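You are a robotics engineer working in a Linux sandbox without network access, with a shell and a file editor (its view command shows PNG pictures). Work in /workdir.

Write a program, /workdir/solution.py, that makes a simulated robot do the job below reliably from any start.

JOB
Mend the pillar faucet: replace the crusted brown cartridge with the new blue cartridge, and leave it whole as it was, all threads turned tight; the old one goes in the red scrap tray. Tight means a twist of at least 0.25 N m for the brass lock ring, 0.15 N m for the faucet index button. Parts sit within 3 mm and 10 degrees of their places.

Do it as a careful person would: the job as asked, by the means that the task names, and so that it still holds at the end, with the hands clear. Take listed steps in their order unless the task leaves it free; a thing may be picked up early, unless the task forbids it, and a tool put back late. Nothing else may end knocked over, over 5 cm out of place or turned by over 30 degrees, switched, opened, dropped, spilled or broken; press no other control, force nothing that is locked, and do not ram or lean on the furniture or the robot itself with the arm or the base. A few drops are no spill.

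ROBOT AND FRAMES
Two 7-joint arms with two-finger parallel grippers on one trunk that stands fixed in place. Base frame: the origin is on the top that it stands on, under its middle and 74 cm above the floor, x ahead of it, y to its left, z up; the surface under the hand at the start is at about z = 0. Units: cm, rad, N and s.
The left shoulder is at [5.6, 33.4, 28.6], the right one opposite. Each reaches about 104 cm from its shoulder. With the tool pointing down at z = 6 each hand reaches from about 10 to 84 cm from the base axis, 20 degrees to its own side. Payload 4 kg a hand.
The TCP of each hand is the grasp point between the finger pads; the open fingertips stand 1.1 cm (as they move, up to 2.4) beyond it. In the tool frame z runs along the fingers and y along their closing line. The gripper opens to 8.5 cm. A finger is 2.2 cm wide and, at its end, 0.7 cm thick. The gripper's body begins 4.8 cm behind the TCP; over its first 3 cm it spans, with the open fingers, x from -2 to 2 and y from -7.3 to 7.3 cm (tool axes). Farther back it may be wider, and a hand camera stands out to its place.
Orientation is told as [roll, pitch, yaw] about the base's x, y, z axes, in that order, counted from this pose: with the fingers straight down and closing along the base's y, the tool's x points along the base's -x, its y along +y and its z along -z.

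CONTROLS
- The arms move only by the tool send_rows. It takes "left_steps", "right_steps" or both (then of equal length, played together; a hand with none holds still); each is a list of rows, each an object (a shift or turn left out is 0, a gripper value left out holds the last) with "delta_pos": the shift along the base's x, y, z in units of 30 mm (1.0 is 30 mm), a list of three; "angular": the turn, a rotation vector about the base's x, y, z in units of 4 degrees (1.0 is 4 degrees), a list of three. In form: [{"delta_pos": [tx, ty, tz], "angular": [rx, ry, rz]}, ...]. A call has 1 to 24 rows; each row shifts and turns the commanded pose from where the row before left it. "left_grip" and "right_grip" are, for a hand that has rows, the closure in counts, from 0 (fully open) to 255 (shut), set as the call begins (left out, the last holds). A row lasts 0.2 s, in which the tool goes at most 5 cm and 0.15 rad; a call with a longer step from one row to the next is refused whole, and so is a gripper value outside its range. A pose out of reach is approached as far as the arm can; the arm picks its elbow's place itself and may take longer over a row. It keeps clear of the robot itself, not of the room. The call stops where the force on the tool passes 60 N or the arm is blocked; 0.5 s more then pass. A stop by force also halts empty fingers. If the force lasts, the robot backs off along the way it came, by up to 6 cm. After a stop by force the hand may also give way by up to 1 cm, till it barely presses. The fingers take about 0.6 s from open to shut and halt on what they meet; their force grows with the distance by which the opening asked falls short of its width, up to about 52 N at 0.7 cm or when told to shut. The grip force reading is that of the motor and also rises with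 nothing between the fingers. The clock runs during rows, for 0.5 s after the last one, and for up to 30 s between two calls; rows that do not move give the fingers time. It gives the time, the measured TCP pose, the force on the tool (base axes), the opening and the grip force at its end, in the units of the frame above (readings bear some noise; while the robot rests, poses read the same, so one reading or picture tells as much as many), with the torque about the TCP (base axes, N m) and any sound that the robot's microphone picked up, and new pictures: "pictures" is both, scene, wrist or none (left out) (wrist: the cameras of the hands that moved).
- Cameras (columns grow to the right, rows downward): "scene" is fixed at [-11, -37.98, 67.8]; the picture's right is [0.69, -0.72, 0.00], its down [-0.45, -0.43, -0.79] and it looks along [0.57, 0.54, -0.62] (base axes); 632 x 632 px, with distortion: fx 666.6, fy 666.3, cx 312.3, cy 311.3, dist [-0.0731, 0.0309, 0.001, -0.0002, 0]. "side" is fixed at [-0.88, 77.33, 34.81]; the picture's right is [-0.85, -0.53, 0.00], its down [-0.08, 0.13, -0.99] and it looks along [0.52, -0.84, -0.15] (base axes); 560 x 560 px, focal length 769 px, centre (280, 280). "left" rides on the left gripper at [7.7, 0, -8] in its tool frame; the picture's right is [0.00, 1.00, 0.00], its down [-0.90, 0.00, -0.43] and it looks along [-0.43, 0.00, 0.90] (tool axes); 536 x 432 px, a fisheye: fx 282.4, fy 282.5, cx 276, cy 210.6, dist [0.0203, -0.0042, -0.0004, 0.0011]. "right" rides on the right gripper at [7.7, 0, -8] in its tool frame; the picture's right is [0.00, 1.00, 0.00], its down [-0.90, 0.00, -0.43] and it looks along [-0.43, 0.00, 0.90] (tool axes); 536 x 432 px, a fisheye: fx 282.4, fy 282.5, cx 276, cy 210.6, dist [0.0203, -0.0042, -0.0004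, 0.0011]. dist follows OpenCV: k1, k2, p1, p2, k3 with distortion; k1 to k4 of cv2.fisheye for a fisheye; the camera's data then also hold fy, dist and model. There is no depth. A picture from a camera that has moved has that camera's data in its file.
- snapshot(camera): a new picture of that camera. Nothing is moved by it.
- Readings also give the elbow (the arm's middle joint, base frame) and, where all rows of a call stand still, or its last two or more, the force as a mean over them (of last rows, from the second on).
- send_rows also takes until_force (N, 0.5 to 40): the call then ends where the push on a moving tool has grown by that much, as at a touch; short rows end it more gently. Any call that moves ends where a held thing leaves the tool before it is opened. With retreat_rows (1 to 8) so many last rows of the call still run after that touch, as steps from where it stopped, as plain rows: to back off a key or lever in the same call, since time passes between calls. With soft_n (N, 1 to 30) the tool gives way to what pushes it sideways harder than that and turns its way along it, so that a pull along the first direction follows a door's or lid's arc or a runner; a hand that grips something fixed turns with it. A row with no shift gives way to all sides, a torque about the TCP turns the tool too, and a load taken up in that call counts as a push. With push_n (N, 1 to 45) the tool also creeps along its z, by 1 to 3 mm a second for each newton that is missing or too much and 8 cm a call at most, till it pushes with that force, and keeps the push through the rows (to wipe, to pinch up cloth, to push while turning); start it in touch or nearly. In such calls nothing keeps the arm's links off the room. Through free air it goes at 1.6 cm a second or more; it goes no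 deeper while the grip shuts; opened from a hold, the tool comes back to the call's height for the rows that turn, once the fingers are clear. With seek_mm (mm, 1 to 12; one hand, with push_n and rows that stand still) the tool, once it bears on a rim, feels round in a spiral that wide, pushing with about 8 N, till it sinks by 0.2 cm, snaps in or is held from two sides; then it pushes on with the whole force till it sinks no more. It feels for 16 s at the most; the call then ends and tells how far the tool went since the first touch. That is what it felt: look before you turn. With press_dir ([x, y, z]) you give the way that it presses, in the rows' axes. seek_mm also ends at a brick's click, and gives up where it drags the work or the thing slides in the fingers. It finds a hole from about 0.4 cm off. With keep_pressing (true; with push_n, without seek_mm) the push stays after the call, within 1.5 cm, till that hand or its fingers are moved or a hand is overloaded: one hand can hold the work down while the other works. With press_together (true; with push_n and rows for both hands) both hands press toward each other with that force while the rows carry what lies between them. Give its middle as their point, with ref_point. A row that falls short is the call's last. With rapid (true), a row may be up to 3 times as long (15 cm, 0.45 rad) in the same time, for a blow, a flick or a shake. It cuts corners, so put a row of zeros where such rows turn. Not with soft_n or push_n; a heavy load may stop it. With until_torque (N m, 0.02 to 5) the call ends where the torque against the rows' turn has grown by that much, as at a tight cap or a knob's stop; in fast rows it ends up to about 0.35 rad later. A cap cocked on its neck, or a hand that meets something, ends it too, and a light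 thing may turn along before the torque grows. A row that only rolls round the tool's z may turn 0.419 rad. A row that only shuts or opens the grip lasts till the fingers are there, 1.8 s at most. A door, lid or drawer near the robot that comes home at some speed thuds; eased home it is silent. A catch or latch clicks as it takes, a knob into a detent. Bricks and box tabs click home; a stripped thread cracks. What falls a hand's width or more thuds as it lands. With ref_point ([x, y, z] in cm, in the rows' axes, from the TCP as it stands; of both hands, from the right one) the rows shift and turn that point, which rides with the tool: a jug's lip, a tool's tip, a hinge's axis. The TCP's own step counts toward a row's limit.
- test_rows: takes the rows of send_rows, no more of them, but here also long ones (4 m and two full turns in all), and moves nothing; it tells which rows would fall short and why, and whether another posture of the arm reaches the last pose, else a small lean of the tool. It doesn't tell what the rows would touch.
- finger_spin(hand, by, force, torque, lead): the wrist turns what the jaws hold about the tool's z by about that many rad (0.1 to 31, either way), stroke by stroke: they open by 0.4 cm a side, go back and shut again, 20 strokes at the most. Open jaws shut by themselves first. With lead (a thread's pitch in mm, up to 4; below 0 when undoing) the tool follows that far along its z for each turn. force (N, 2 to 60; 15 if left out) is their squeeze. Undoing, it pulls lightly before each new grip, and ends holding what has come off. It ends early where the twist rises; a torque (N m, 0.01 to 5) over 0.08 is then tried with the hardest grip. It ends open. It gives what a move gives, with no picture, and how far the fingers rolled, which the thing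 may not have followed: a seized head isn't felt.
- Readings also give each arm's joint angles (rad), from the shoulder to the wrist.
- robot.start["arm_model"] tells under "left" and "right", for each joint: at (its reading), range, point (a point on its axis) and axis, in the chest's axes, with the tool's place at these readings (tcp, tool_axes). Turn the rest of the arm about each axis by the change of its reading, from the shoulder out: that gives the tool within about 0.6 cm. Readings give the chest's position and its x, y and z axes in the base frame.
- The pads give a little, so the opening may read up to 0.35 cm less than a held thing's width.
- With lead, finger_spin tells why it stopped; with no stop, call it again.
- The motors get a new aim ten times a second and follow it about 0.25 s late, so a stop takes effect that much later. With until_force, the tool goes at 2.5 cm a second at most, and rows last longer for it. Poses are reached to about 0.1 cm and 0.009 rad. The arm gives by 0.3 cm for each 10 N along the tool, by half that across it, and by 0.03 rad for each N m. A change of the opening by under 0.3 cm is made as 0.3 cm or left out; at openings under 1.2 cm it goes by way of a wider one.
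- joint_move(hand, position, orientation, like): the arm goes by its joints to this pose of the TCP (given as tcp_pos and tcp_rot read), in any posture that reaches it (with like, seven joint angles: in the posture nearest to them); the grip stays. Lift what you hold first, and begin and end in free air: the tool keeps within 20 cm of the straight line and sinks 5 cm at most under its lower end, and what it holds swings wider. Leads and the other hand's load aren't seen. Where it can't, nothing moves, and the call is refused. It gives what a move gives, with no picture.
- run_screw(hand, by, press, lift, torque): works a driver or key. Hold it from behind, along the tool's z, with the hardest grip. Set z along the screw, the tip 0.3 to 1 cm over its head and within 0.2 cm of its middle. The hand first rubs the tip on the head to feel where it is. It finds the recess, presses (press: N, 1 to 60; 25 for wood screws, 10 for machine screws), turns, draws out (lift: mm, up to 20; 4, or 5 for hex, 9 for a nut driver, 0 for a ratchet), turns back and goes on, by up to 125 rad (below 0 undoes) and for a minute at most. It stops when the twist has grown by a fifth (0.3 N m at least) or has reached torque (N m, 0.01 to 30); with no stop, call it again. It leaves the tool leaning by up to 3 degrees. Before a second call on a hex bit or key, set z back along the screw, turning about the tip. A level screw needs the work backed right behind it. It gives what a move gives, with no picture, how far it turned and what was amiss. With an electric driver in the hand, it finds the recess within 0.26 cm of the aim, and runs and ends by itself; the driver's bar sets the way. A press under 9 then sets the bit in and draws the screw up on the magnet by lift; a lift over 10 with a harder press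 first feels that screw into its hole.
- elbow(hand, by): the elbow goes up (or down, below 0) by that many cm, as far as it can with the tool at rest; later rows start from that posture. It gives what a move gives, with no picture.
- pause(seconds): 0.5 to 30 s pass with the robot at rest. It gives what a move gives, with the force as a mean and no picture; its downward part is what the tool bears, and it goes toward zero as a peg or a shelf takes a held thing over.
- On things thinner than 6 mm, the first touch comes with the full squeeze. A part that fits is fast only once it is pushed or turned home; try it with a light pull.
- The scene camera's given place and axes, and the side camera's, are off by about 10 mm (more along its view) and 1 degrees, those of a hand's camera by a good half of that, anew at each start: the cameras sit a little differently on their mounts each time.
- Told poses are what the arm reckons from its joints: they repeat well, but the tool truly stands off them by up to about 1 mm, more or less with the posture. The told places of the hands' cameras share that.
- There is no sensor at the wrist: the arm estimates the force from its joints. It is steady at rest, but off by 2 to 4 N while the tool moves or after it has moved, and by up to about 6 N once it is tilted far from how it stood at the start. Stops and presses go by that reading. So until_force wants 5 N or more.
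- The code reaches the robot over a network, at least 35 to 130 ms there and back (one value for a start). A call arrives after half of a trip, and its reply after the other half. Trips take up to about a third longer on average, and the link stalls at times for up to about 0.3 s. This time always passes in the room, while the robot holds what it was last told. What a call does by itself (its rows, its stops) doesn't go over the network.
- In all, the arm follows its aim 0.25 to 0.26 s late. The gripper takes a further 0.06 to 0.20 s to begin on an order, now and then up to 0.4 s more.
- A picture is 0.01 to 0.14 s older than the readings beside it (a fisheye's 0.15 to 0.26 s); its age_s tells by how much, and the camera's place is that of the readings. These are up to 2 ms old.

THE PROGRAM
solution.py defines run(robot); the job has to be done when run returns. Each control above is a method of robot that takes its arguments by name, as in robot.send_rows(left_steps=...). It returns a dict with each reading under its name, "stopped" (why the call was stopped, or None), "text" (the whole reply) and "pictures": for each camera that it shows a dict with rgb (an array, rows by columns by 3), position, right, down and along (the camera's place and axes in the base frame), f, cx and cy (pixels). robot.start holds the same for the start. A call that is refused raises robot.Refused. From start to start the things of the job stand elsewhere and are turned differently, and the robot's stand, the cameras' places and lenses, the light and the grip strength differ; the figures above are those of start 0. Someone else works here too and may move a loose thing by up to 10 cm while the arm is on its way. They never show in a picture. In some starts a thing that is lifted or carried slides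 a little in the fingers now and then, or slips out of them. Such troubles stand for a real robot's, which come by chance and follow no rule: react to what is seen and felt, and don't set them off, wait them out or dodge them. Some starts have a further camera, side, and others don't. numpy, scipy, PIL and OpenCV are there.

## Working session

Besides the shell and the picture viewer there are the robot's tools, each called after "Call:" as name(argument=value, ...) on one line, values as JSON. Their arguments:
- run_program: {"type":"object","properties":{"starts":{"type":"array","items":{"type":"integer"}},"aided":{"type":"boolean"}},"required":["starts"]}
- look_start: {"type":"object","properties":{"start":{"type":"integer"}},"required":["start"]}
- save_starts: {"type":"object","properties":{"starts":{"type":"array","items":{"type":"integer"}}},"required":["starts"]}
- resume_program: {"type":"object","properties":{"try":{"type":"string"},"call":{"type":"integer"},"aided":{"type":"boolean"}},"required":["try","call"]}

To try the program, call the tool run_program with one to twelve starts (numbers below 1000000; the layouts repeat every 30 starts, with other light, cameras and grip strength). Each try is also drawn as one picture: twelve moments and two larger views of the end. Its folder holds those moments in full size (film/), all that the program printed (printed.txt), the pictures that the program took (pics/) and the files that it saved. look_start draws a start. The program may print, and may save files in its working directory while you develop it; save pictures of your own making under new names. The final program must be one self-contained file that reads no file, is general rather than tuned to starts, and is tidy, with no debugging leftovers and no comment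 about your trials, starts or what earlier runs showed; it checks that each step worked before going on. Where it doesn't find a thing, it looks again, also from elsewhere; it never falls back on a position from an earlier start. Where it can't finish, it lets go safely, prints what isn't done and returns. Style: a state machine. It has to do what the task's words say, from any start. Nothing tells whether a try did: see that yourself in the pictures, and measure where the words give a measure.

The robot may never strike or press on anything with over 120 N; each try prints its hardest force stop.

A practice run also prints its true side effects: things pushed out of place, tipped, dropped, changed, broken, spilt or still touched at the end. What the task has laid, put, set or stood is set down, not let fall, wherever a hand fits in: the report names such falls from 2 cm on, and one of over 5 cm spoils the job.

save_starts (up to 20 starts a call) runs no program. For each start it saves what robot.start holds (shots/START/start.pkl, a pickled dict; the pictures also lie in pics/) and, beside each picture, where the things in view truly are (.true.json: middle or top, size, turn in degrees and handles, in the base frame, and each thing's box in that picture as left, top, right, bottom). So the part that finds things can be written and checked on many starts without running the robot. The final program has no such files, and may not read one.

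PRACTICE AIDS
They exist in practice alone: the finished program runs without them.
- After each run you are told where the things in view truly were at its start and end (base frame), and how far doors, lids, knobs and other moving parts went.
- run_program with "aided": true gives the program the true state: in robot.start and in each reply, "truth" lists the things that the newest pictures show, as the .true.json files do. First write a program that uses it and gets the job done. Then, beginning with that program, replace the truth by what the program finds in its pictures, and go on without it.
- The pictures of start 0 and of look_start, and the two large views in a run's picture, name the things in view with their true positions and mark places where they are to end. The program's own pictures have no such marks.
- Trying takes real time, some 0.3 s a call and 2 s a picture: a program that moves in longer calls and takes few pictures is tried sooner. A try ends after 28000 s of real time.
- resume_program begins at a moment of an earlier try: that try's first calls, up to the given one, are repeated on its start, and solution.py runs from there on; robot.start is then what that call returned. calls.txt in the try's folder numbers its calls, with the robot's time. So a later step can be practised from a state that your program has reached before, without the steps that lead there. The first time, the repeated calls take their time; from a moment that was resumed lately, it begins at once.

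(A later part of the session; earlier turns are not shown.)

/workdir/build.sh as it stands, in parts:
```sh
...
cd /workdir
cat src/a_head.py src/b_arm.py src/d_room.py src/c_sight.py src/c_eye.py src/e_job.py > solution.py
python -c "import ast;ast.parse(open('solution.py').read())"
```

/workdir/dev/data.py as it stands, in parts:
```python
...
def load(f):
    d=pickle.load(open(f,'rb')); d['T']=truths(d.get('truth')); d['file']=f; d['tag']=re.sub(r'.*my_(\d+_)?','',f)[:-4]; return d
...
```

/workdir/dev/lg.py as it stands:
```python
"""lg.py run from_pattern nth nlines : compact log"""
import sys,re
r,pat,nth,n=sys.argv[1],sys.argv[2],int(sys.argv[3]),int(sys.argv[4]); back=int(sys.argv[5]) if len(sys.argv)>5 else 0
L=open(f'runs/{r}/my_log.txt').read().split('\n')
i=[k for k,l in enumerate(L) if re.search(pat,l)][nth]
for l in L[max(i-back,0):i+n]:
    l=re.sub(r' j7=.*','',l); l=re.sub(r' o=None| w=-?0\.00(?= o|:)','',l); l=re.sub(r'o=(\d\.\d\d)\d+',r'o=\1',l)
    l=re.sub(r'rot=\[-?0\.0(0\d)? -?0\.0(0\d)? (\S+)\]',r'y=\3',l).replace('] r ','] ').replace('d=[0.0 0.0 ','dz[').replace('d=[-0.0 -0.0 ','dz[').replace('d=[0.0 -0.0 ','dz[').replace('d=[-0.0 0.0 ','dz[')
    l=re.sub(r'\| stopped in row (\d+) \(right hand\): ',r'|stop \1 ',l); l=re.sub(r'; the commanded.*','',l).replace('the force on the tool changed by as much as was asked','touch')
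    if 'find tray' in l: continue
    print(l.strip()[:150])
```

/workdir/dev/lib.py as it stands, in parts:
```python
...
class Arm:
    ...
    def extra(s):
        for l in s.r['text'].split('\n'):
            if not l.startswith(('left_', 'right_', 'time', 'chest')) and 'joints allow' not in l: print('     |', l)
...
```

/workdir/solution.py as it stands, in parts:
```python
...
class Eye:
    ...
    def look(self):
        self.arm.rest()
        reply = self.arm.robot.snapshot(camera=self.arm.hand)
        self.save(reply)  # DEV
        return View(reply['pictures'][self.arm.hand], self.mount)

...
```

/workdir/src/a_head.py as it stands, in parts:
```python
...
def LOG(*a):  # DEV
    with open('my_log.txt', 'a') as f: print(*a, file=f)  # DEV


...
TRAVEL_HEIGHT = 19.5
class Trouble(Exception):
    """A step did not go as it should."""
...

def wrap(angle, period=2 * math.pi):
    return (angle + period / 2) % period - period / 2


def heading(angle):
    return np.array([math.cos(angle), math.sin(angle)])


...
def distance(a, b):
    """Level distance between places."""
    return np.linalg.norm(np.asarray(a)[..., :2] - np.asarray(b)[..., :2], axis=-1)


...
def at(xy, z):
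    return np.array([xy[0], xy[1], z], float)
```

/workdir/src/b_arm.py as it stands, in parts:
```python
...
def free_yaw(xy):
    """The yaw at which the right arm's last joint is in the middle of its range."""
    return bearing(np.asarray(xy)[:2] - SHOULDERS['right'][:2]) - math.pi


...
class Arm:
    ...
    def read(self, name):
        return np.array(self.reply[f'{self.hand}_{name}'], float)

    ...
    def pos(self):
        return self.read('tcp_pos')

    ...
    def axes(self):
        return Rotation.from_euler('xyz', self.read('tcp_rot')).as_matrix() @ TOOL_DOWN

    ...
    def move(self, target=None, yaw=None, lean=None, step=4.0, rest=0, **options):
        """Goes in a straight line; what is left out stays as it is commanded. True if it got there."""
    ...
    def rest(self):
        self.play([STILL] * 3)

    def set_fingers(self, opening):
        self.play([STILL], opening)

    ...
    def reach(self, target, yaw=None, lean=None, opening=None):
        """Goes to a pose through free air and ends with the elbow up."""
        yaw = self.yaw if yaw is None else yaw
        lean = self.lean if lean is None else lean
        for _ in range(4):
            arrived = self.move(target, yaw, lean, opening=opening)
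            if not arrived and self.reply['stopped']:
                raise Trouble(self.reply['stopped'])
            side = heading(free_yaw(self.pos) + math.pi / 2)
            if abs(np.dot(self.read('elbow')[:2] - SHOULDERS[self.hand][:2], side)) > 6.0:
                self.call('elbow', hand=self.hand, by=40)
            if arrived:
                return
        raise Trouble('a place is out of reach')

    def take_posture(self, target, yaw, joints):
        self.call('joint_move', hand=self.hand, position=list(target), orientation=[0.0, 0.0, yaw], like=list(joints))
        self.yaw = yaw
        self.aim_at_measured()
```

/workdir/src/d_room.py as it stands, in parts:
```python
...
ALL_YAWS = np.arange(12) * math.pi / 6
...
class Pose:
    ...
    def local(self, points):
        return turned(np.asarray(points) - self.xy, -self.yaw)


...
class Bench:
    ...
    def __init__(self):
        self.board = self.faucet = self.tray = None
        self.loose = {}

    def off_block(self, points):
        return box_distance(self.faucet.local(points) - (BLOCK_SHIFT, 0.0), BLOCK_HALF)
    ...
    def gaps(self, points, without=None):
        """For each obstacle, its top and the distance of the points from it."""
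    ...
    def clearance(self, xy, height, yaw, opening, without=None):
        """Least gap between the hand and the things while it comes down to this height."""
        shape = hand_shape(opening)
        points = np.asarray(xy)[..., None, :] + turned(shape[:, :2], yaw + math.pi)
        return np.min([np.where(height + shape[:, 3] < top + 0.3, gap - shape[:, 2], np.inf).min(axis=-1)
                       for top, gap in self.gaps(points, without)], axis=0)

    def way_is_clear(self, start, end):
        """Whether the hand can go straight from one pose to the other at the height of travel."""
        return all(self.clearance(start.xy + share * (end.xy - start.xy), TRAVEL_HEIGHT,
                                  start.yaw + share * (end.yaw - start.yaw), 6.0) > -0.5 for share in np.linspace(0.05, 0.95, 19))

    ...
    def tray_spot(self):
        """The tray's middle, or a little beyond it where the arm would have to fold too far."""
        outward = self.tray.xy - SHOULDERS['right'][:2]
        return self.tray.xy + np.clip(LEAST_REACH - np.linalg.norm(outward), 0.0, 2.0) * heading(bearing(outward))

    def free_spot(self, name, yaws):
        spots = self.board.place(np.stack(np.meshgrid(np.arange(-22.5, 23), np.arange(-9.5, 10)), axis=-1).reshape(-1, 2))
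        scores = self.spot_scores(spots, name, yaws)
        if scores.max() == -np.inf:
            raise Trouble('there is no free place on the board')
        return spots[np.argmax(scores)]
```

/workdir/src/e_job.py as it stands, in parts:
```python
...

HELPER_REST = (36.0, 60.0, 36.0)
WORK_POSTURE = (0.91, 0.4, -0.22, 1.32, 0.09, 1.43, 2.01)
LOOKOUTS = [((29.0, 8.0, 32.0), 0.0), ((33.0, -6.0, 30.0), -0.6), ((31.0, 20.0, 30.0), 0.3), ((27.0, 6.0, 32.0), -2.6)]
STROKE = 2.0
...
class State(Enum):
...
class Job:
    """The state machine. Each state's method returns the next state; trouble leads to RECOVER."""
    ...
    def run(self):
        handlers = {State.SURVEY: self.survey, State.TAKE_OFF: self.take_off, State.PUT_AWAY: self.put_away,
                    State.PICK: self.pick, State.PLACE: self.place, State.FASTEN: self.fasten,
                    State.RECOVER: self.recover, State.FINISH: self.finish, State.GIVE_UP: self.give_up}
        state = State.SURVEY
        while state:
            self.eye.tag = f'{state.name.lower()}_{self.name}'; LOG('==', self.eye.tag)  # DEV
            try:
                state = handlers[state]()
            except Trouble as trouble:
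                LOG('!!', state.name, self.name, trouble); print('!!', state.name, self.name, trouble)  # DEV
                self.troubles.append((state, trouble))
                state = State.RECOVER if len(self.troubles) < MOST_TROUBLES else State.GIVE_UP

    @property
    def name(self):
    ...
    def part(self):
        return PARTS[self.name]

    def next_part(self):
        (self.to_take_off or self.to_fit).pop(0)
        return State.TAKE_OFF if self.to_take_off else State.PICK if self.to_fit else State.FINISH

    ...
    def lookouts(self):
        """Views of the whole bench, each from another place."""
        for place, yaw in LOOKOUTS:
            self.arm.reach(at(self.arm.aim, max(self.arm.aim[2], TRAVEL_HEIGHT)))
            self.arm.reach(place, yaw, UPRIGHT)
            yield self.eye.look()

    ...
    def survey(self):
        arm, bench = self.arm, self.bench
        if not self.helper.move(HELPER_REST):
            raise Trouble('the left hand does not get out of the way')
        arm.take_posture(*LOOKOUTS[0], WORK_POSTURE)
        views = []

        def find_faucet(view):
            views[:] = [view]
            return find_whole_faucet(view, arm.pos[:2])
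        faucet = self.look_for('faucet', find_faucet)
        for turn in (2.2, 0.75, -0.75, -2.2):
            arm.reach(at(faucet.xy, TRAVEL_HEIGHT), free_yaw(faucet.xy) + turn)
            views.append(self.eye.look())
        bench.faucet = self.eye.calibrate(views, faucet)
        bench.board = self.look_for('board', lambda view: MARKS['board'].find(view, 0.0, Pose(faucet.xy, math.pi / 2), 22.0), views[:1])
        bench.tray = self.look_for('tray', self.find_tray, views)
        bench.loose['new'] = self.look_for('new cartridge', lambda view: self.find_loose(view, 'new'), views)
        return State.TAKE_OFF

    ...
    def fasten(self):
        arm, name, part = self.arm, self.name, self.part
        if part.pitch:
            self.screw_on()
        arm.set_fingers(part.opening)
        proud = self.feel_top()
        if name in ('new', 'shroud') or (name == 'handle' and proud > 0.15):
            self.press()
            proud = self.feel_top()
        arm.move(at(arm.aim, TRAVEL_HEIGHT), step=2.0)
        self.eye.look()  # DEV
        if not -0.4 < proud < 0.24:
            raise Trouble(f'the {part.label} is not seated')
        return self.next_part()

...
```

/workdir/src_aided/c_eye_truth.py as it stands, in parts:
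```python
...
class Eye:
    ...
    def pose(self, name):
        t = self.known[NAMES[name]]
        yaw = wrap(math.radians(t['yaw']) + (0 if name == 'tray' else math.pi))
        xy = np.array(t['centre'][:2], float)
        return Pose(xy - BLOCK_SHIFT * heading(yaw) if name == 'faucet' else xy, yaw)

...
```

```bash
cd /workdir && python dev/lg.py 023_start4 '!! PICK new the part slipped' 0 22 7; echo; python dev/lg.py 023_start23 '^!!' 0 22 6; echo; python dev/lg.py 023_start38 '^!!' 0 8 5; echo; python dev/lg.py 023_start56 '^!!' 0 8 5
```

```text
[478.9] n=1 dz[0.0]: p=[17.89 13.31 12.7] y=-0.613 F=[-0.9 -1.3 0.7] Tz=0.08 w=3.0 gf=0.1
[479.8] n=2 dz[-3.7]: p=[17.83 13.31 9.03] y=-0.613 F=[0.0 -0.8 1.6] Tz=0.1 w=3.0 gf=0.1
[480.9] n=2 d=[0.06 -0.03 -0.02]: p=[17.94 13.21 9.01] y=-0.613 F=[0.2 -0.4 1.5] Tz=0.1 w=3.0 gf=0.0
[481.9] n=2 dz[-0.68]: p=[17.94 13.28 8.29] y=-0.613 F=[-1.2 -0.4 1.3] Tz=0.11 w=3.0 gf=0.0
[483.0] n=1 dz[0.0] o=0.0: p=[17.96 13.33 8.41] y=-0.613 F=[-1.0 -1.5 4.3] Tz=0.05 w=0.92 gf=40.6
[484.3] n=3 dz[3.0]: p=[17.88 13.23 11.32] y=-0.613 F=[0.5 -1.3 -0.3] Tz=0.13 w=0.0 gf=32.7
|stop 3 the held thing left the tool
!! PICK new the part slipped out of the fingers
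== recover_new
[485.5] n=3 dz[0.0]: p=[17.87 13.23 11.32] y=-0.613 F=[0.5 -1.2 -0.3] Tz=0.14 w=0.0 gf=32.9
look 40
T new blue cartridge [21.1, 9.0, 2.8] 41.0 tilt 83
[487.3] n=6 dz[8.18]: p=[17.84 13.22 19.5] y=-0.613 F=[-0.7 -1.2 -0.1] Tz=0.04 w=0.0 gf=32.3
== pick_new
[488.5] n=1 d=[-0.01 0.0 0.0] w=0.09 o=3.0: p=[17.83 13.22 19.45] y=-0.527 F=[-1.3 -0.7 0.3] Tz=0.05 w=3.0 gf=0.0
[489.7] n=3 dz[0.0]: p=[17.83 13.23 19.46] y=-0.527 F=[-1.3 -0.6 0.2] Tz=0.05 w=3.0 gf=0.0
look 41
find new [20.47  9.43] 2.53 fit 0.65
find new [20.55  9.34] 2.53 fit 0.65
[492.1] n=8 d=[2.5 -3.71 0.0] w=1.05: p=[20.34 9.54 19.51] y=0.524 F=[-1.5 -2.0 1.1] Tz=0.08 w=3.0 gf=0.1
[493.3] elbow: p=[20.31 9.58 19.5] y=0.52 F=[-0.1 -1.5 0.5] Tz=0.11 w=3.0 gf=0.0
[494.2] n=2 dz[-6.8]: p=[20.32 9.57 12.69] y=0.52 F=[-1.2 -2.1 1.0] Tz=0.1 w=3.0 gf=0.1
[495.4] n=3 dz[0.0]: p=[20.29 9.54 12.67] y=0.52 F=[-0.9 -2.3 0.9] Tz=0.1 w=3.0 gf=0.0
look 42
find new [20.77  8.12] 2.53 fit 0.27 NO
!! PICK new the new cartridge is no longer where it was
== recover_new
[496.6] n=3 dz[0.0]: p=[20.29 9.53 12.66] y=0.52 F=[-0.9 -2.3 1.0] Tz=0.1 w=3.0 gf=0.0

T brass lock ring [32.4, 5.3, 9.9] -89.0 tilt 0
T faucet bell shroud [41.9, 20.7, 18.7] -60.0 tilt 0
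find new [ 9.11 10.51] 0.0 fit 0.00 NO
[162.0] n=4 dz[-15.05]: p=[41.67 20.94 4.79] y=0.003 F=[0.6 -0.7 1.1] Tz=-0.1 w=2.55 gf=27.9
|stop 4 the held thing left the tool
!! PUT_AWAY shroud the part slipped out of the fingers
== recover_shroud
[163.1] n=3 dz[0.0]: p=[41.66 20.95 4.95] y=0.003 F=[0.3 -0.5 1.3] Tz=-0.1 w=2.55 gf=28.1
look 13
T faucet bell shroud [42.1, 18.2, 2.3] -51.0 tilt 0
[165.7] n=10 dz[14.71]: p=[41.69 20.98 19.7] y=0.003 F=[1.3 -0.8 1.3] Tz=-0.16 w=2.55 gf=27.6
== pick_shroud
[167.1] n=4 d=[-0.01 0.01 0.0] w=-0.53 o=6.8: p=[41.66 20.98 19.72] y=-0.524 F=[-0.2 -1.3 1.2] Tz=-0.08 w=6.76 gf=0.0
[168.3] n=3 dz[0.0]: p=[41.67 20.96 19.69] y=-0.522 F=[-0.2 -1.1 1.3] Tz=-0.09 w=6.76 gf=0.1
look 14
find new [ 9.11 10.51] 0.0 fit 0.00 NO
find shroud [42.06 18.45] 2.1 fit 0.84
[169.8] n=4 d=[0.34 -2.62 0.0] w=0.53 o=6.8: p=[42.0 18.3 19.65] y=0.009 F=[0.6 0.6 0.6] Tz=-0.04 w=6.76 gf=0.1
[171.0] n=3 dz[-11.7] o=6.8: p=[42.07 18.39 7.95] y=0.005 F=[-0.1 -0.6 1.9] Tz=0.01 w=6.76 gf=0.0
[172.2] n=3 dz[0.0]: p=[42.04 18.35 7.93] y=0.005 F=[-0.1 -0.9 1.4] Tz=0.01 w=6.76 gf=0.0
look 15
find shroud [42.1  18.33] 2.1 fit 0.88
seen shroud [42.01 18.31] -59.8
[173.0] n=1 d=[0.0 -0.02 0.0]: p=[42.04 18.35 7.92] y=0.005 F=[-0.1 -1.0 1.4] Tz=0.01 w=6.76 gf=0.2
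[174.1] n=2 dz[-3.95]: p=[42.03 18.31 3.95] y=0.005 F=[0.7 -0.8 0.4] Tz=0.0 w=6.76 gf=0.0
[175.1] n=2 dz[-0.7]: p=[42.04 18.32 3.27] y=0.005 F=[0.2 -0.6 1.6] Tz=-0.23 w=6.76 gf=0.1

[98.8] n=4 dz[0.4]: p=[30.42 13.94 17.43] y=-0.054 F=[0.2 0.4 0.5] Tz=-0.03 w=2.56 gf=38.6
[99.8] n=2 dz[2.09]: p=[30.43 13.89 19.56] y=-0.056 F=[-0.1 0.9 -0.8] Tz=-0.4 w=2.56 gf=38.7
== put_away_button
[101.2] n=4 d=[6.82 -11.37 0.0] w=0.05: p=[37.27 2.51 19.55] y=0.0 F=[-1.0 2.9 -0.3] Tz=-0.14 w=2.21 gf=1.9
[103.8] elbow: p=[37.28 2.53 19.51] y=-0.002 F=[-1.6 1.2 -0.7] Tz=-0.06 w=0.0 gf=28.6
!! PUT_AWAY button the part slipped out of the fingers
== recover_button
[104.2] n=3 dz[0.0]: p=[37.28 2.53 19.51] y=-0.002 F=[-1.6 1.2 -0.6] Tz=-0.04 w=0.0 gf=27.8
|stop 1 the held thing left the tool
look 6
T faucet index button [38.7, 5.0, 1.5] -44.0 tilt 0
T crusted brown cartridge [30.5, 13.8, 10.7] -111.0 tilt 0
[105.4] n=1 dz[0.0] o=4.4: p=[37.28 2.53 19.49] y=-0.002 F=[-1.6 1.2 -0.6] Tz=-0.04 w=4.37 gf=0.1

[255.6] n=5 dz[6.83]: p=[29.78 7.45 19.27] y=-0.098 F=[-0.7 -0.4 -1.6] Tz=0.0 w=4.43 gf=50.0
== put_away_ring
[257.6] n=4 d=[6.31 -11.68 0.0] w=-0.42: p=[36.07 -4.2 19.27] y=-0.518 F=[-0.1 0.6 1.0] Tz=-0.02 w=1.45 gf=3.0
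| heard: thud
|stop 4 the held thing left the tool
!! PUT_AWAY ring the part slipped out of the fingers
== recover_ring
[258.0] n=3 dz[0.0]: p=[36.07 -4.2 19.28] y=-0.518 F=[0.0 0.5 1.0] Tz=-0.01 w=0.0 gf=26.7
|stop 1 the held thing left the tool
look 15
T brass lock ring [36.0, -2.3, 1.7] -18.0 tilt 0
[259.6] n=1 dz[0.0] o=6.0: p=[36.07 -4.2 19.28] y=-0.518 F=[-0.1 0.6 1.2] Tz=-0.01 w=5.96 gf=0.0
[260.4] n=1 dz[0.22]: p=[36.08 -4.2 19.47] y=-0.518 F=[-0.7 -0.2 0.1] Tz=0.03 w=5.96 gf=0.1
```

```bash
cd /workdir && python dev/lg.py 023_start15 '^!!' 0 7 12; echo; python dev/lg.py 023_start20 '^!!' 0 3 6; echo; python dev/lg.py 023_start38 '^!!' 1 2 6; echo;  python dev/lg.py 023_start59 '^!!' 0 1 9; echo; python dev/lg.py 023_start38 '== take_off_shroud' 0 18 0 | tail -10
```

```text
find button [31.39 -4.62] 0.41 fit 0.89
[584.1] n=5 d=[-0.05 0.14 0.0] w=-0.64 o=4.4: p=[31.45 -4.52 19.45] y=-1.164 F=[2.9 -0.6 -1.9] Tz=-0.01 w=4.36 gf=0.0
[585.6] n=4 dz[-13.3] o=4.4: p=[31.38 -4.51 6.17] y=-1.161 F=[2.1 -1.1 0.8] Tz=0.0 w=4.36 gf=0.0
[586.7] n=3 dz[0.0]: p=[31.4 -4.52 6.2] y=-1.161 F=[1.9 -1.2 0.7] Tz=0.0 w=4.36 gf=0.0
look 46
find button [31.44 -4.67] 0.41 fit 0.83
seen button [31.43 -4.59] -156.5
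[587.5] n=1 d=[-0.01 -0.02 0.0]: p=[31.39 -4.52 6.19] y=-1.161 F=[2.1 -1.1 0.7] Tz=0.0 w=4.36 gf=0.1
[588.3] n=1 dz[-2.0]: p=[31.37 -4.53 4.17] y=-1.161 F=[2.0 -2.1 0.1] Tz=0.01 w=4.36 gf=0.3
[589.2] n=2 d=[0.04 -0.04 0.02]: p=[31.49 -4.58 4.18] y=-1.161 F=[2.3 -2.6 -0.8] Tz=-0.02 w=4.36 gf=0.1
[590.4] n=3 dz[-0.72]: p=[31.45 -4.56 3.51] y=-1.161 F=[2.8 -1.8 -0.9] Tz=-0.03 w=4.36 gf=0.1
[591.5] n=1 dz[0.0] o=0.0: p=[31.45 -4.56 3.52] y=-1.161 F=[2.7 -1.9 -0.8] Tz=-0.03 w=0.0 gf=40.4
!! PICK button the fingers did not close on the index button
== recover_button
[592.7] n=3 dz[0.0]: p=[31.45 -4.56 3.52] y=-1.161 F=[2.8 -1.9 -0.9] Tz=-0.03 w=0.0 gf=40.5
look 47
T faucet index button [32.2, 3.0, 1.5] -127.0 tilt 0
[595.5] n=11 dz[16.0]: p=[31.42 -4.57 19.48] y=-1.161 F=[1.4 -0.5 -1.2] Tz=-0.03 w=0.0 gf=40.0
== pick_button

[592.2] n=4 d=[-0.04 0.16 0.0] w=0.45 o=4.4: p=[35.4 -2.34 19.48] y=-0.073 F=[0.0 -1.4 0.2] Tz=0.05 w=4.32 gf=0.1
[593.6] n=4 dz[-13.3] o=4.4: p=[35.4 -2.36 6.14] y=-0.076 F=[0.6 -0.6 0.7] Tz=0.35 w=4.32 gf=0.0
[594.7] n=3 dz[0.0]: p=[35.41 -2.34 6.2] y=-0.076 F=[0.8 -0.4 0.8] Tz=0.37 w=4.32 gf=0.1
look 46
T faucet index button [36.6, -8.0, 1.5] -5.0 tilt 0
find button [35.53 -1.07] 2.02 fit 0.20 NO
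!! PICK button the index button is no longer where it was
== recover_button
[595.9] n=3 dz[0.0]: p=[35.41 -2.34 6.19] y=-0.076 F=[0.9 -0.6 0.9] Tz=0.37 w=4.32 gf=0.0

[415.7] n=4 d=[-0.27 0.02 -12.9] w=0.20 o=6.0: p=[18.95 13.4 6.57] y=-0.326 F=[1.4 2.1 -0.1] Tz=0.11 w=5.92 gf=0.1
[416.7] elbow: p=[18.99 13.4 6.62] y=-0.328 F=[0.8 1.0 1.8] Tz=0.1 w=5.96 gf=0.1
[417.9] n=3 dz[0.0]: p=[18.98 13.4 6.61] y=-0.328 F=[0.9 0.9 1.8] Tz=0.1 w=5.96 gf=0.1
look 33
T brass lock ring [19.5, 20.9, 1.7] -84.0 tilt 0
find ring [20.45 12.1 ] 0.72 fit 0.06 NO
!! PICK ring the lock ring is no longer where it was
== recover_ring

[298.6] n=2 dz[6.4]: p=[28.37 -5.69 19.51] y=-0.525 F=[1.3 -0.7 -1.7] Tz=-0.03 w=3.95 gf=0.1
[301.1] n=9 d=[-6.26 34.99 0.0] w=-0.52 o=3.0: p=[22.34 27.87 19.49] y=-1.026 F=[0.1 1.8 -1.5] Tz=0.17 w=2.97 gf=0.0
| right hand out of reach, approached as far as the arm can: row 9 (row 9: the arm would meet the other arm; short by 1.5 cm and 0.017 rad)
[301.9] n=1 d=[-0.17 1.31 0.01] w=-0.02 o=3.0: p=[22.32 27.9 19.47] y=-1.026 F=[1.7 2.8 -1.0] Tz=0.14 w=2.97 gf=0.2
| right hand out of reach, approached as far as the arm can: row 1 (row 1: the arm would meet the other arm; short by 1.2 cm and 0.017 rad)
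[302.7] n=1 d=[-0.15 1.28 0.03] w=-0.02 o=3.0: p=[22.33 27.89 19.47] y=-1.026 F=[1.9 3.0 -1.0] Tz=0.14 w=2.97 gf=0.0
| right hand out of reach, approached as far as the arm can: row 1 (row 1: the arm would meet the other arm; short by 1.3 cm and 0.017 rad)
[303.4] n=1 d=[-0.16 1.29 0.03] w=-0.02 o=3.0: p=[22.33 27.89 19.48] y=-1.026 F=[1.8 2.9 -1.1] Tz=0.14 w=2.97 gf=0.1
| right hand out of reach, approached as far as the arm can: row 1 (row 1: the arm would meet the other arm; short by 1.3 cm and 0.017 rad)
!! PICK new a place is out of reach

[158.6] n=2 d=[0.08 0.05 0.01]: p=[30.51 13.81 12.63] y=-0.381 F=[0.6 1.9 0.4] Tz=-0.1 w=6.72 gf=0.0
[160.0] n=4 dz[-1.51]: p=[30.52 13.93 11.06] y=-0.381 F=[0.0 0.9 1.7] Tz=-0.05 w=6.72 gf=0.0
[161.5] n=1 dz[0.0] o=0.0: p=[30.48 13.86 11.15] y=-0.381 F=[-0.1 1.4 0.9] Tz=-0.14 w=5.08 gf=38.5
[163.1] n=5 dz[0.3]: p=[30.48 13.86 11.16] y=-0.381 F=[0.5 2.5 -4.6] Tz=-0.16 w=5.08 gf=38.5
[164.6] n=5 dz[0.3]: p=[30.48 13.86 11.16] y=-0.38 F=[1.2 4.3 -11.2] Tz=-0.13 w=5.08 gf=38.5
[166.2] n=5 dz[0.3]: p=[30.51 13.8 11.26] rot=[-0.011 0.0 -0.379] F=[0.2 1.5 -18.8] Tz=-0.11 w=5.08 gf=38.0
[167.8] n=5 dz[0.3]: p=[30.49 13.78 12.38] y=-0.381 F=[-3.0 -4.6 -4.9] Tz=-0.17 w=5.08 gf=38.7
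| heard: pop
[169.3] n=5 dz[0.3]: p=[30.5 13.8 12.62] y=-0.381 F=[-2.8 -2.9 -5.8] Tz=-0.12 w=5.08 gf=38.7
[170.9] n=5 dz[0.3]: p=[30.5 13.77 12.93] y=-0.381 F=[-3.7 -5.4 -5.6] Tz=-0.09 w=5.08 gf=39.0
```

```bash
cd /workdir && python dev/lg.py 023_start40 '== take_off_new' 0 62 | grep -v 'look\|find\|elbow' | cut -c1-120
```

```text
== take_off_new
[417.9] n=1 dz[0.0] o=3.0: p=[36.26 9.89 19.47] y=0.148 F=[-3.1 3.4 1.7] Tz=-0.05 w=3.01 gf=0.1
[419.1] n=3 dz[0.0]: p=[36.26 9.89 19.47] y=0.148 F=[-3.2 3.4 1.6] Tz=-0.06 w=3.01 gf=0.1
faucet [36.34  9.95] -81.3
[420.4] n=2 d=[0.05 0.04 -3.7]: p=[36.31 9.95 15.71] y=0.148 F=[-3.3 3.1 1.9] Tz=0.04 w=3.01 gf=0.1
[421.6] n=3 dz[-1.5]: p=[36.37 9.95 14.22] y=0.148 F=[-1.7 3.5 0.3] Tz=0.08 w=3.01 gf=0.1
[422.8] n=1 dz[0.0] o=0.0: p=[36.39 9.99 14.5] y=0.148 F=[-1.2 3.0 3.5] Tz=-0.09 w=0.9 gf=48.5
[424.5] n=5 dz[0.3]: p=[36.39 9.99 14.5] y=0.148 F=[0.8 5.4 -1.9] Tz=-0.11 w=0.9 gf=48.6
[426.1] n=5 dz[0.3]: p=[36.39 9.99 14.5] y=0.148 F=[0.1 5.6 -9.5] Tz=-0.11 w=0.9 gf=48.7
[427.8] n=5 dz[0.3]: p=[36.32 9.96 14.57] y=0.148 F=[-1.6 4.3 -15.6] Tz=-0.12 w=0.9 gf=48.6
[429.4] n=5 dz[0.3]: p=[36.3 9.94 14.84] y=0.148 F=[-0.8 5.4 -16.7] Tz=-0.12 w=0.9 gf=49.2
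[431.1] n=5 dz[0.3]: p=[36.27 9.97 15.08] y=0.148 F=[-0.8 5.7 -16.9] Tz=-0.02 w=0.9 gf=48.7
[432.7] n=5 dz[0.3]: p=[36.31 9.89 15.43] y=0.148 F=[-1.0 5.5 -16.6] Tz=-0.02 w=0.9 gf=49.4
[434.4] n=5 dz[0.3]: p=[36.33 9.91 15.63] y=0.148 F=[-1.6 5.2 -17.6] Tz=0.02 w=0.9 gf=49.1
[436.0] n=5 dz[0.3]: p=[36.28 9.88 15.91] rot=[-0.012 0.003 0.148] F=[-1.5 1.6 -17.1] Tz=-0.04 w=0.9 gf=48.9
[437.6] n=5 dz[0.3]: p=[36.3 9.87 16.19] rot=[-0.01 0.002 0.15] F=[-3.6 1.1 -19.0] Tz=0.01 w=0.9 gf=48.5
[439.2] n=5 dz[0.3]: p=[36.34 9.91 16.45] rot=[-0.01 0.002 0.15] F=[-4.8 2.1 -20.1] Tz=-0.13 w=0.9 gf=48.3
[443.9] n=20 dz[-3.0]: p=[36.46 9.34 15.41] rot=[-0.023 0.005 0.145] F=[-8.0 -14.6 18.2] Tz=0.02 w=0.93 gf=49.1
!! TAKE_OFF new the new cartridge is stuck
== recover_new
[445.2] n=3 dz[0.0]: p=[36.46 9.35 15.41] rot=[-0.023 0.003 0.147] F=[-8.0 -14.6 18.0] Tz=0.04 w=0.93 gf=49.0
T pillar faucet on its stone block [36.0, 11.1, 5.4] -81.0 tilt 0
T new blue cartridge [36.5, 9.2, 11.7] -81.0 tilt 4
[447.6] n=1 dz[0.0] o=3.0: p=[36.47 9.38 15.45] rot=[-0.03 0.003 0.148] F=[-2.9 3.6 0.7] Tz=0.18 w=3.01 gf=0.1
[449.2] n=4 dz[5.2]: p=[36.36 9.92 19.48] y=0.148 F=[-2.2 2.6 -1.3] Tz=0.14 w=3.01 gf=0.0
[450.4] n=3 dz[0.0]: p=[36.35 9.91 19.43] y=0.148 F=[-2.1 2.6 -1.3] Tz=0.16 w=3.01 gf=0.0
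[451.7] n=1 dz[0.0]: p=[36.35 9.91 19.44] y=0.148 F=[-2.1 2.6 -1.2] Tz=0.15 w=3.01 gf=0.0
[453.9] n=4 d=[-7.34 -1.95 12.5] w=-0.15: p=[28.99 7.94 31.82] y=0.001 F=[-1.7 3.1 0.2] Tz=-0.18 w=3.01 gf=0.0
[455.9] n=3 dz[0.0]: p=[28.99 7.95 31.91] y=0.001 F=[-1.6 2.5 1.0] Tz=-0.12 w=3.01 gf=0.1
[457.3] n=1 dz[0.0]: p=[28.99 7.95 31.91] y=0.001 F=[-1.8 2.6 0.9] Tz=-0.12 w=3.01 gf=0.1
[458.9] n=5 d=[4.0 -14.0 -2.0] w=-0.60: p=[33.02 -6.09 30.01] y=-0.602 F=[-2.7 3.6 -0.2] Tz=-0.03 w=3.01 gf=0.1
[460.2] n=3 dz[0.0]: p=[33.02 -6.07 29.98] y=-0.599 F=[-2.5 3.7 -0.6] Tz=0.02 w=3.01 gf=0.1
[461.5] n=1 dz[0.0]: p=[33.01 -6.07 29.99] y=-0.599 F=[-2.8 3.6 -0.6] Tz=0.02 w=3.01 gf=0.2
[463.7] n=7 d=[-2.0 26.0 -0.0] w=0.90: p=[30.91 19.96 29.92] y=0.304 F=[-2.0 3.3 0.5] Tz=0.13 w=3.01 gf=0.1
[464.9] n=3 dz[0.0]: p=[30.94 19.91 29.94] y=0.302 F=[-1.9 3.2 0.4] Tz=0.15 w=3.01 gf=0.1
[466.2] n=1 dz[0.0]: p=[30.94 19.91 29.93] y=0.302 F=[-1.6 3.5 0.5] Tz=0.15 w=3.01 gf=0.0
[471.1] n=21 d=[-4.0 -14.0 2.0] w=-2.90: p=[27.0 5.85 32.05] y=-2.601 F=[-2.5 2.3 -0.6] Tz=-0.14 w=3.01 gf=0.1
[472.3] n=3 dz[0.0]: p=[27.01 5.85 32.04] y=-2.597 F=[-2.6 2.3 -0.6] Tz=-0.14 w=3.01 gf=0.0
== take_off_new
```

```bash
cd /workdir && for s in 59 11 4 38 48 15; do echo "$s $(grep -m1 '\] l ' runs/023_start$s/my_log.txt | sed 's/F=.*j7/j7/')"; done; grep -B3 -m1 'would meet' runs/023_start59/my_log.txt | sed 's/F=.*j7/j7/' | cut -c1-170; grep -c 'would meet' runs/02[13]_*/my_log.txt | grep -v ':0'; python - <<'E'
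import pickle
s=pickle.load(open('shots/0/start.pkl','rb'))
m=s['arm_model']['left']
print(m if not isinstance(m,dict) else {k:v for k,v in m.items()})
E
```

```text
59 [1.8] l n=6 d=[-10.05 17.44 4.45] w=0.00 o=None: p=[35.98 60.15 36.05] rot=[-0.002 -0.003 -0.002] j7=-2.053 e=[21 33 68]
11 [2.7] l n=7 d=[-4.97 24.18 6.76] w=-0.00 o=None: p=[36.04 59.93 36.04] rot=[0.0 0.0 0.002] j7=3.019 e=[6 64 57]
4 [3.3] l n=10 d=[-11.84 34.19 3.92] w=0.00 o=None: p=[36.12 59.93 36.03] rot=[0.0 0.0 0.0] j7=3.061 e=[6 63 58]
38 [1.9] l n=6 d=[-13.02 15.44 1.4] w=-0.00 o=None: p=[35.99 59.99 36.03] rot=[-0.001 -0.002 -0.003] j7=-2.082 e=[20 33 68]
48 [3.1] l n=9 d=[-1.8 33.81 -2.53] w=-0.00 o=None: p=[36.03 59.98 35.99] rot=[0.001 0.0 0.0] j7=2.929 e=[8 66 54]
15 [5.0] l n=14 d=[-9.43 53.13 -3.99] w=0.00 o=None: p=[36.13 60.04 36.01] rot=[0.002 0.0 0.0] j7=3.061 e=[6 63 58]
== pick_new
[298.6] r n=2 d=[0.0 0.0 6.4] w=0.00 o=None: p=[28.37 -5.69 19.51] rot=[0.001 0.0 -0.525] j7=1.695 e=[14 -26 69]
[301.1] r n=9 d=[-6.26 34.99 0.0] w=-0.52 o=3.0: p=[22.34 27.87 19.49] rot=[-0.002 -0.002 -1.026] j7=0.81 e=[15 -2 56]
     | right hand out of reach, approached as far as the arm can: row 9 (row 9: the arm would meet the other arm; short by 1.5 cm and 0.017 rad)
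runs/021_start11/my_log.txt:48
runs/023_start59/my_log.txt:49
{'at': [-0.76847, 0.50196, -1.41058, 1.38823, 0.49707, 1.653, 2.56581], 'range': [[-3.05433, 3.05433], [-2.19911, 2.19911], [-3.05433, 3.05433], [0.03491, 2.53073], [-3.05433, 3.05433], [-2.04204, 2.04204], [-3.05433, 3.05433]], 'point': [[6.0, 33.0, -12.83], [5.63, 33.39, 0.0], [12.46, 40.88, 18.45], [19.41, 47.46, 37.19], [36.52, 35.71, 39.24], [45.37, 29.96, 40.13], [45.39, 29.93, 23.38]], 'axis': [[0.0, 0.0, -1.0], [-0.695, 0.719, 0.0], [0.346, 0.3344, 0.8766], [0.5114, 0.7161, -0.475], [0.8364, -0.5417, 0.0837], [0.5436, 0.8393, 0.0001], [0.0015, -0.0008, -1.0]], 'slides': [False, False, False, False, False, False, False], 'tcp': [45.41, 29.92, 9.18], 'tool_axes': [[-1.0, -0.001, -0.0015], [-0.001, 1.0, -0.0008], [0.0015, -0.0008, -1.0]]}
```

View /workdir/runs/023_start59/film.png

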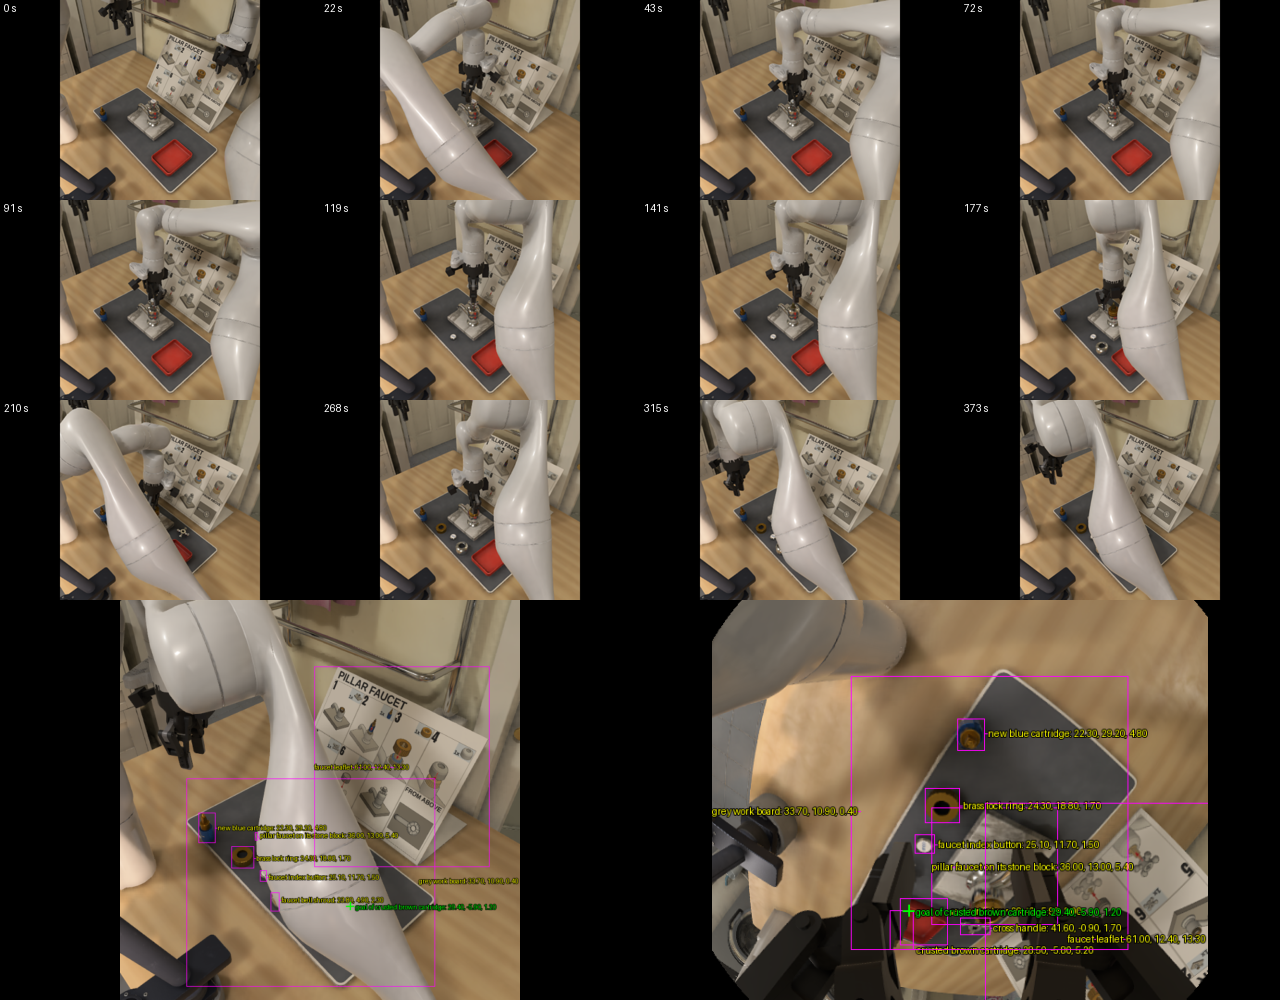

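```bash
cd /workdir && cat > dev/ik.py <<'E'
import pickle,numpy as np
from scipy.spatial.transform import Rotation as R
from scipy.optimize import least_squares
S=pickle.load(open('/workdir/shots/0/start.pkl','rb'))
def fk(hand,q):
    m=S['arm_model'][hand]; Rm=np.eye(3); t=np.zeros(3); pts=[]
    for a,p,x,qq in zip(m['at'],m['point'],m['axis'],q):
        p=np.array(p); pts.append(Rm@p+t); r=R.from_rotvec(np.array(x)/np.linalg.norm(x)*(qq-a)).as_matrix()
        t=t+Rm@(p-r@p); Rm=Rm@r
    o=np.array([0,0,28.6])
    return Rm@np.array(m['tcp'])+t+o, Rm@np.array(m['tool_axes']).T, np.array(pts)+o
def ik(hand,p,axes,q0,extra=lambda q,pts:[]):
    rg=np.array(S['arm_model'][hand]['range'])
    def f(q):
        t,A,pts=fk(hand,q); return np.concatenate([t-p,30*R.from_matrix(A@axes.T).as_rotvec(),extra(q,pts),0.01*(q-q0)])
    r=least_squares(f,np.clip(q0,rg[:,0]+1e-3,rg[:,1]-1e-3),bounds=(rg[:,0],rg[:,1])); return r.x,np.abs(r.fun[:6]).max()
if __name__=='__main__':
    for yaw in (0,-1.0,-1.5):
        A=R.from_euler('z',yaw).as_matrix()@np.diag([-1.,1,-1])
        q,e=ik('left',np.array([36,60,36.]),A,np.array([-1.6,.8,-1.2,1.4,.7,1.7,2.5]),lambda q,p:[0.1*(p[3][0]-8)])
        print(yaw,np.round(q,2),e,np.round(fk('left',q)[2][3]))
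    for s in range(30):
        d=pickle.load(open(f'/workdir/shots/{s}/start.pkl','rb')); print(s,np.round(d['left_joint angles'],1),np.round(d['left_tcp_pos']),end=' | ') if s%3==2 else 0
E
python dev/ik.py
```

```text
0 [-1.47  0.93 -1.96  1.42  0.94  1.97  2.93] 6.8911730082277245e-06 [ 8. 66. 54.]
-1.0 [-1.33  1.14 -2.33  1.87  1.01  2.04  3.05] 9.253891783218918 [14. 70. 47.]
-1.5 [-1.18  1.15 -2.46  2.13  0.91  2.04  3.05] 15.050971747796062 [19. 69. 46.]
2 [-0.9  0.6 -1.4  1.7  0.6  1.4  2.5] [44. 31. 29.] | 5 [-0.5  0.1 -0.8  1.7  0.1  1.3  2.8] [38. 25. 32.] | 8 [ 0.3  0.3  0.7  1.5 -0.2  1.4 -2.7] [47. 41. 32.] | 11 [ 2.  -0.7  1.4  1.8  0.6  1.5  2.5] [41. 36. 29.] | 14 [ 0.4  0.7 -0.3  1.   0.2  1.5  2.5] [54.  4. 29.] | 17 [-0.1  0.3 -0.7  1.5  0.2  1.4  2.5] [43. 16. 32.] | 20 [-0.8  0.5 -1.5  1.4  0.5  1.6  2.5] [45. 31. 36.] | 23 [-0.7  0.5 -1.5  1.6  0.5  1.5  2.3] [40. 22. 35.] | 26 [ 2.2 -0.7  1.2  1.7  0.6  1.7  2.1] [38. 26. 36.] | 29 [-0.9  0.5 -1.7  1.6  0.5  1.6  2.3] [38. 25. 38.] | 
```

```bash
cd /workdir && python - <<'E'
p='src/e_job.py'; s=open(p).read()
s=s.replace('''HELPER_REST = (36.0, 60.0, 36.0)
''','''HELPER_REST = (36.0, 60.0, 36.0)
HELPER_POSTURE = (-1.47, 0.93, -1.96, 1.42, 0.94, 1.97, 1.93)
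''')
s=s.replace('''            raise Trouble('the left hand does not get out of the way')
''','''            raise Trouble('the left hand does not get out of the way')
        if self.helper.read('elbow')[1] < 55.0:
            self.helper.take_posture(HELPER_REST, 1.0, HELPER_POSTURE)
''')
s=s.replace("        if not -0.4 < proud < 0.24:\n","        if not -0.4 < proud < (0.4 if name == 'new' else 0.27):\n")
s=s.replace('''                self.troubles.append((state, trouble))
''','''                self.troubles.append((state, trouble))
                if isinstance(trouble, OutOfReach):
                    self.bench.barred.append(Pose(*trouble.place))
''')
open(p,'w').write(s)
p='src/a_head.py'; s=open(p).read()
s=s.replace('''def wrap(''','''class OutOfReach(Trouble):
    def __init__(self, xy, yaw):
        super().__init__('a place is out of reach')
        self.place = xy, yaw


def wrap(''',1)
open(p,'w').write(s)
p='src/b_arm.py'; s=open(p).read()
s=s.replace('''            if arrived:
                return
        raise Trouble('a place is out of reach')''','''            if arrived:
                return
        raise OutOfReach(np.array(target[:2]), yaw)''')
open(p,'w').write(s)
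p='src/d_room.py'; s=open(p).read()
s=s.replace('''        self.loose = {}
''','''        self.loose = {}
        self.barred = []    # poses that the hand could not take
''')
old=s[s.index("        return np.min([np.where(height + shape"):s.index("    def way_is_clear")]
s=s.replace(old,'''        gaps = [np.where(height + shape[:, 3] < top + 0.3, gap - shape[:, 2], np.inf).min(axis=-1)
                for top, gap in self.gaps(points, without)]
        return np.min(gaps + [distance(xy, pose.xy) - 3.0 for pose in self.barred if abs(wrap(yaw - pose.yaw)) < 0.5], axis=0)

''')
open(p,'w').write(s)
E
./build.sh && cat > dev/droptest.py <<'E'


class DropJob(Job):
    def let_fall(self, goal):
        arm = self.arm
        rng = np.random.default_rng(int(abs(arm.pos[0] * 1000 + arm.reply['time'] * 100)))
        arm.reach(at(arm.aim, TRAVEL_HEIGHT))
        start = arm.aim; goal = at(goal, TRAVEL_HEIGHT); L = distance(start, goal)
        f = rng.uniform(2.0, L) / L
        if self.name == 'new': f = rng.uniform(0, L - 3.5) / L
        arm.move(start + f * (goal - start))
        LOG('DROP', self.name, round(f * L, 1), round(L, 1), np.round(self.bench.faucet.local(arm.pos[:2]), 1))
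        arm.move(arm.aim + (goal - start) / L * min(4.0, (1 - f) * L + 1), opening=self.part.opening, rest=3)
        arm.rest()
        r = arm.robot.snapshot(camera='right')
        t = [t for t in r['truth'] if t['name'].endswith({'old': 'brown cartridge', 'new': 'blue cartridge'}.get(self.name, self.part.label))]
        if not t:
            arm.reach(at(arm.aim, 30)); r = arm.robot.snapshot(camera='right')
            t = [t for t in r['truth'] if t['name'].endswith({'old': 'brown cartridge', 'new': 'blue cartridge'}.get(self.name, self.part.label))]
        if t:
            c = np.array(t[0]['centre']); LOG('FELL', self.name, c, t[0]['tilt'], np.round(self.bench.faucet.local(c[:2]), 1))
            self.eye.tag = 'fell_' + self.name
            try:
                for turn in (0.9, -1.2):
                    yaw = free_yaw(c) + turn
                    arm.reach(at(c[:2] + 4.0 * heading(yaw), TRAVEL_HEIGHT), yaw, opening=8.5); self.eye.look()
            except Trouble as t:
                LOG('X', t)
            self.bench.loose[self.name] = Pose(c[:2])

    def put_away(self):
        if self.name == 'new': return Job.put_away(self)
        self.let_fall(self.bench.tray_spot() if self.name == 'old' else self.bench.free_spot(self.name, ALL_YAWS))
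        return self.next_part()

    def place(self):
        self.let_fall(self.bench.faucet.xy)
        return State.RECOVER

    def recover(self):
        self.arm.set_fingers(8.5); self.eye.tag = 'end'
        for _ in self.lookouts(): pass


def run(robot):
    try:
        DropJob(robot).run()
    except Exception as e:
        LOG(traceback.format_exc()); print('CRASH', repr(e))
E
cat dev/droptest.py >> solution.py
```

```text
(no output)
```

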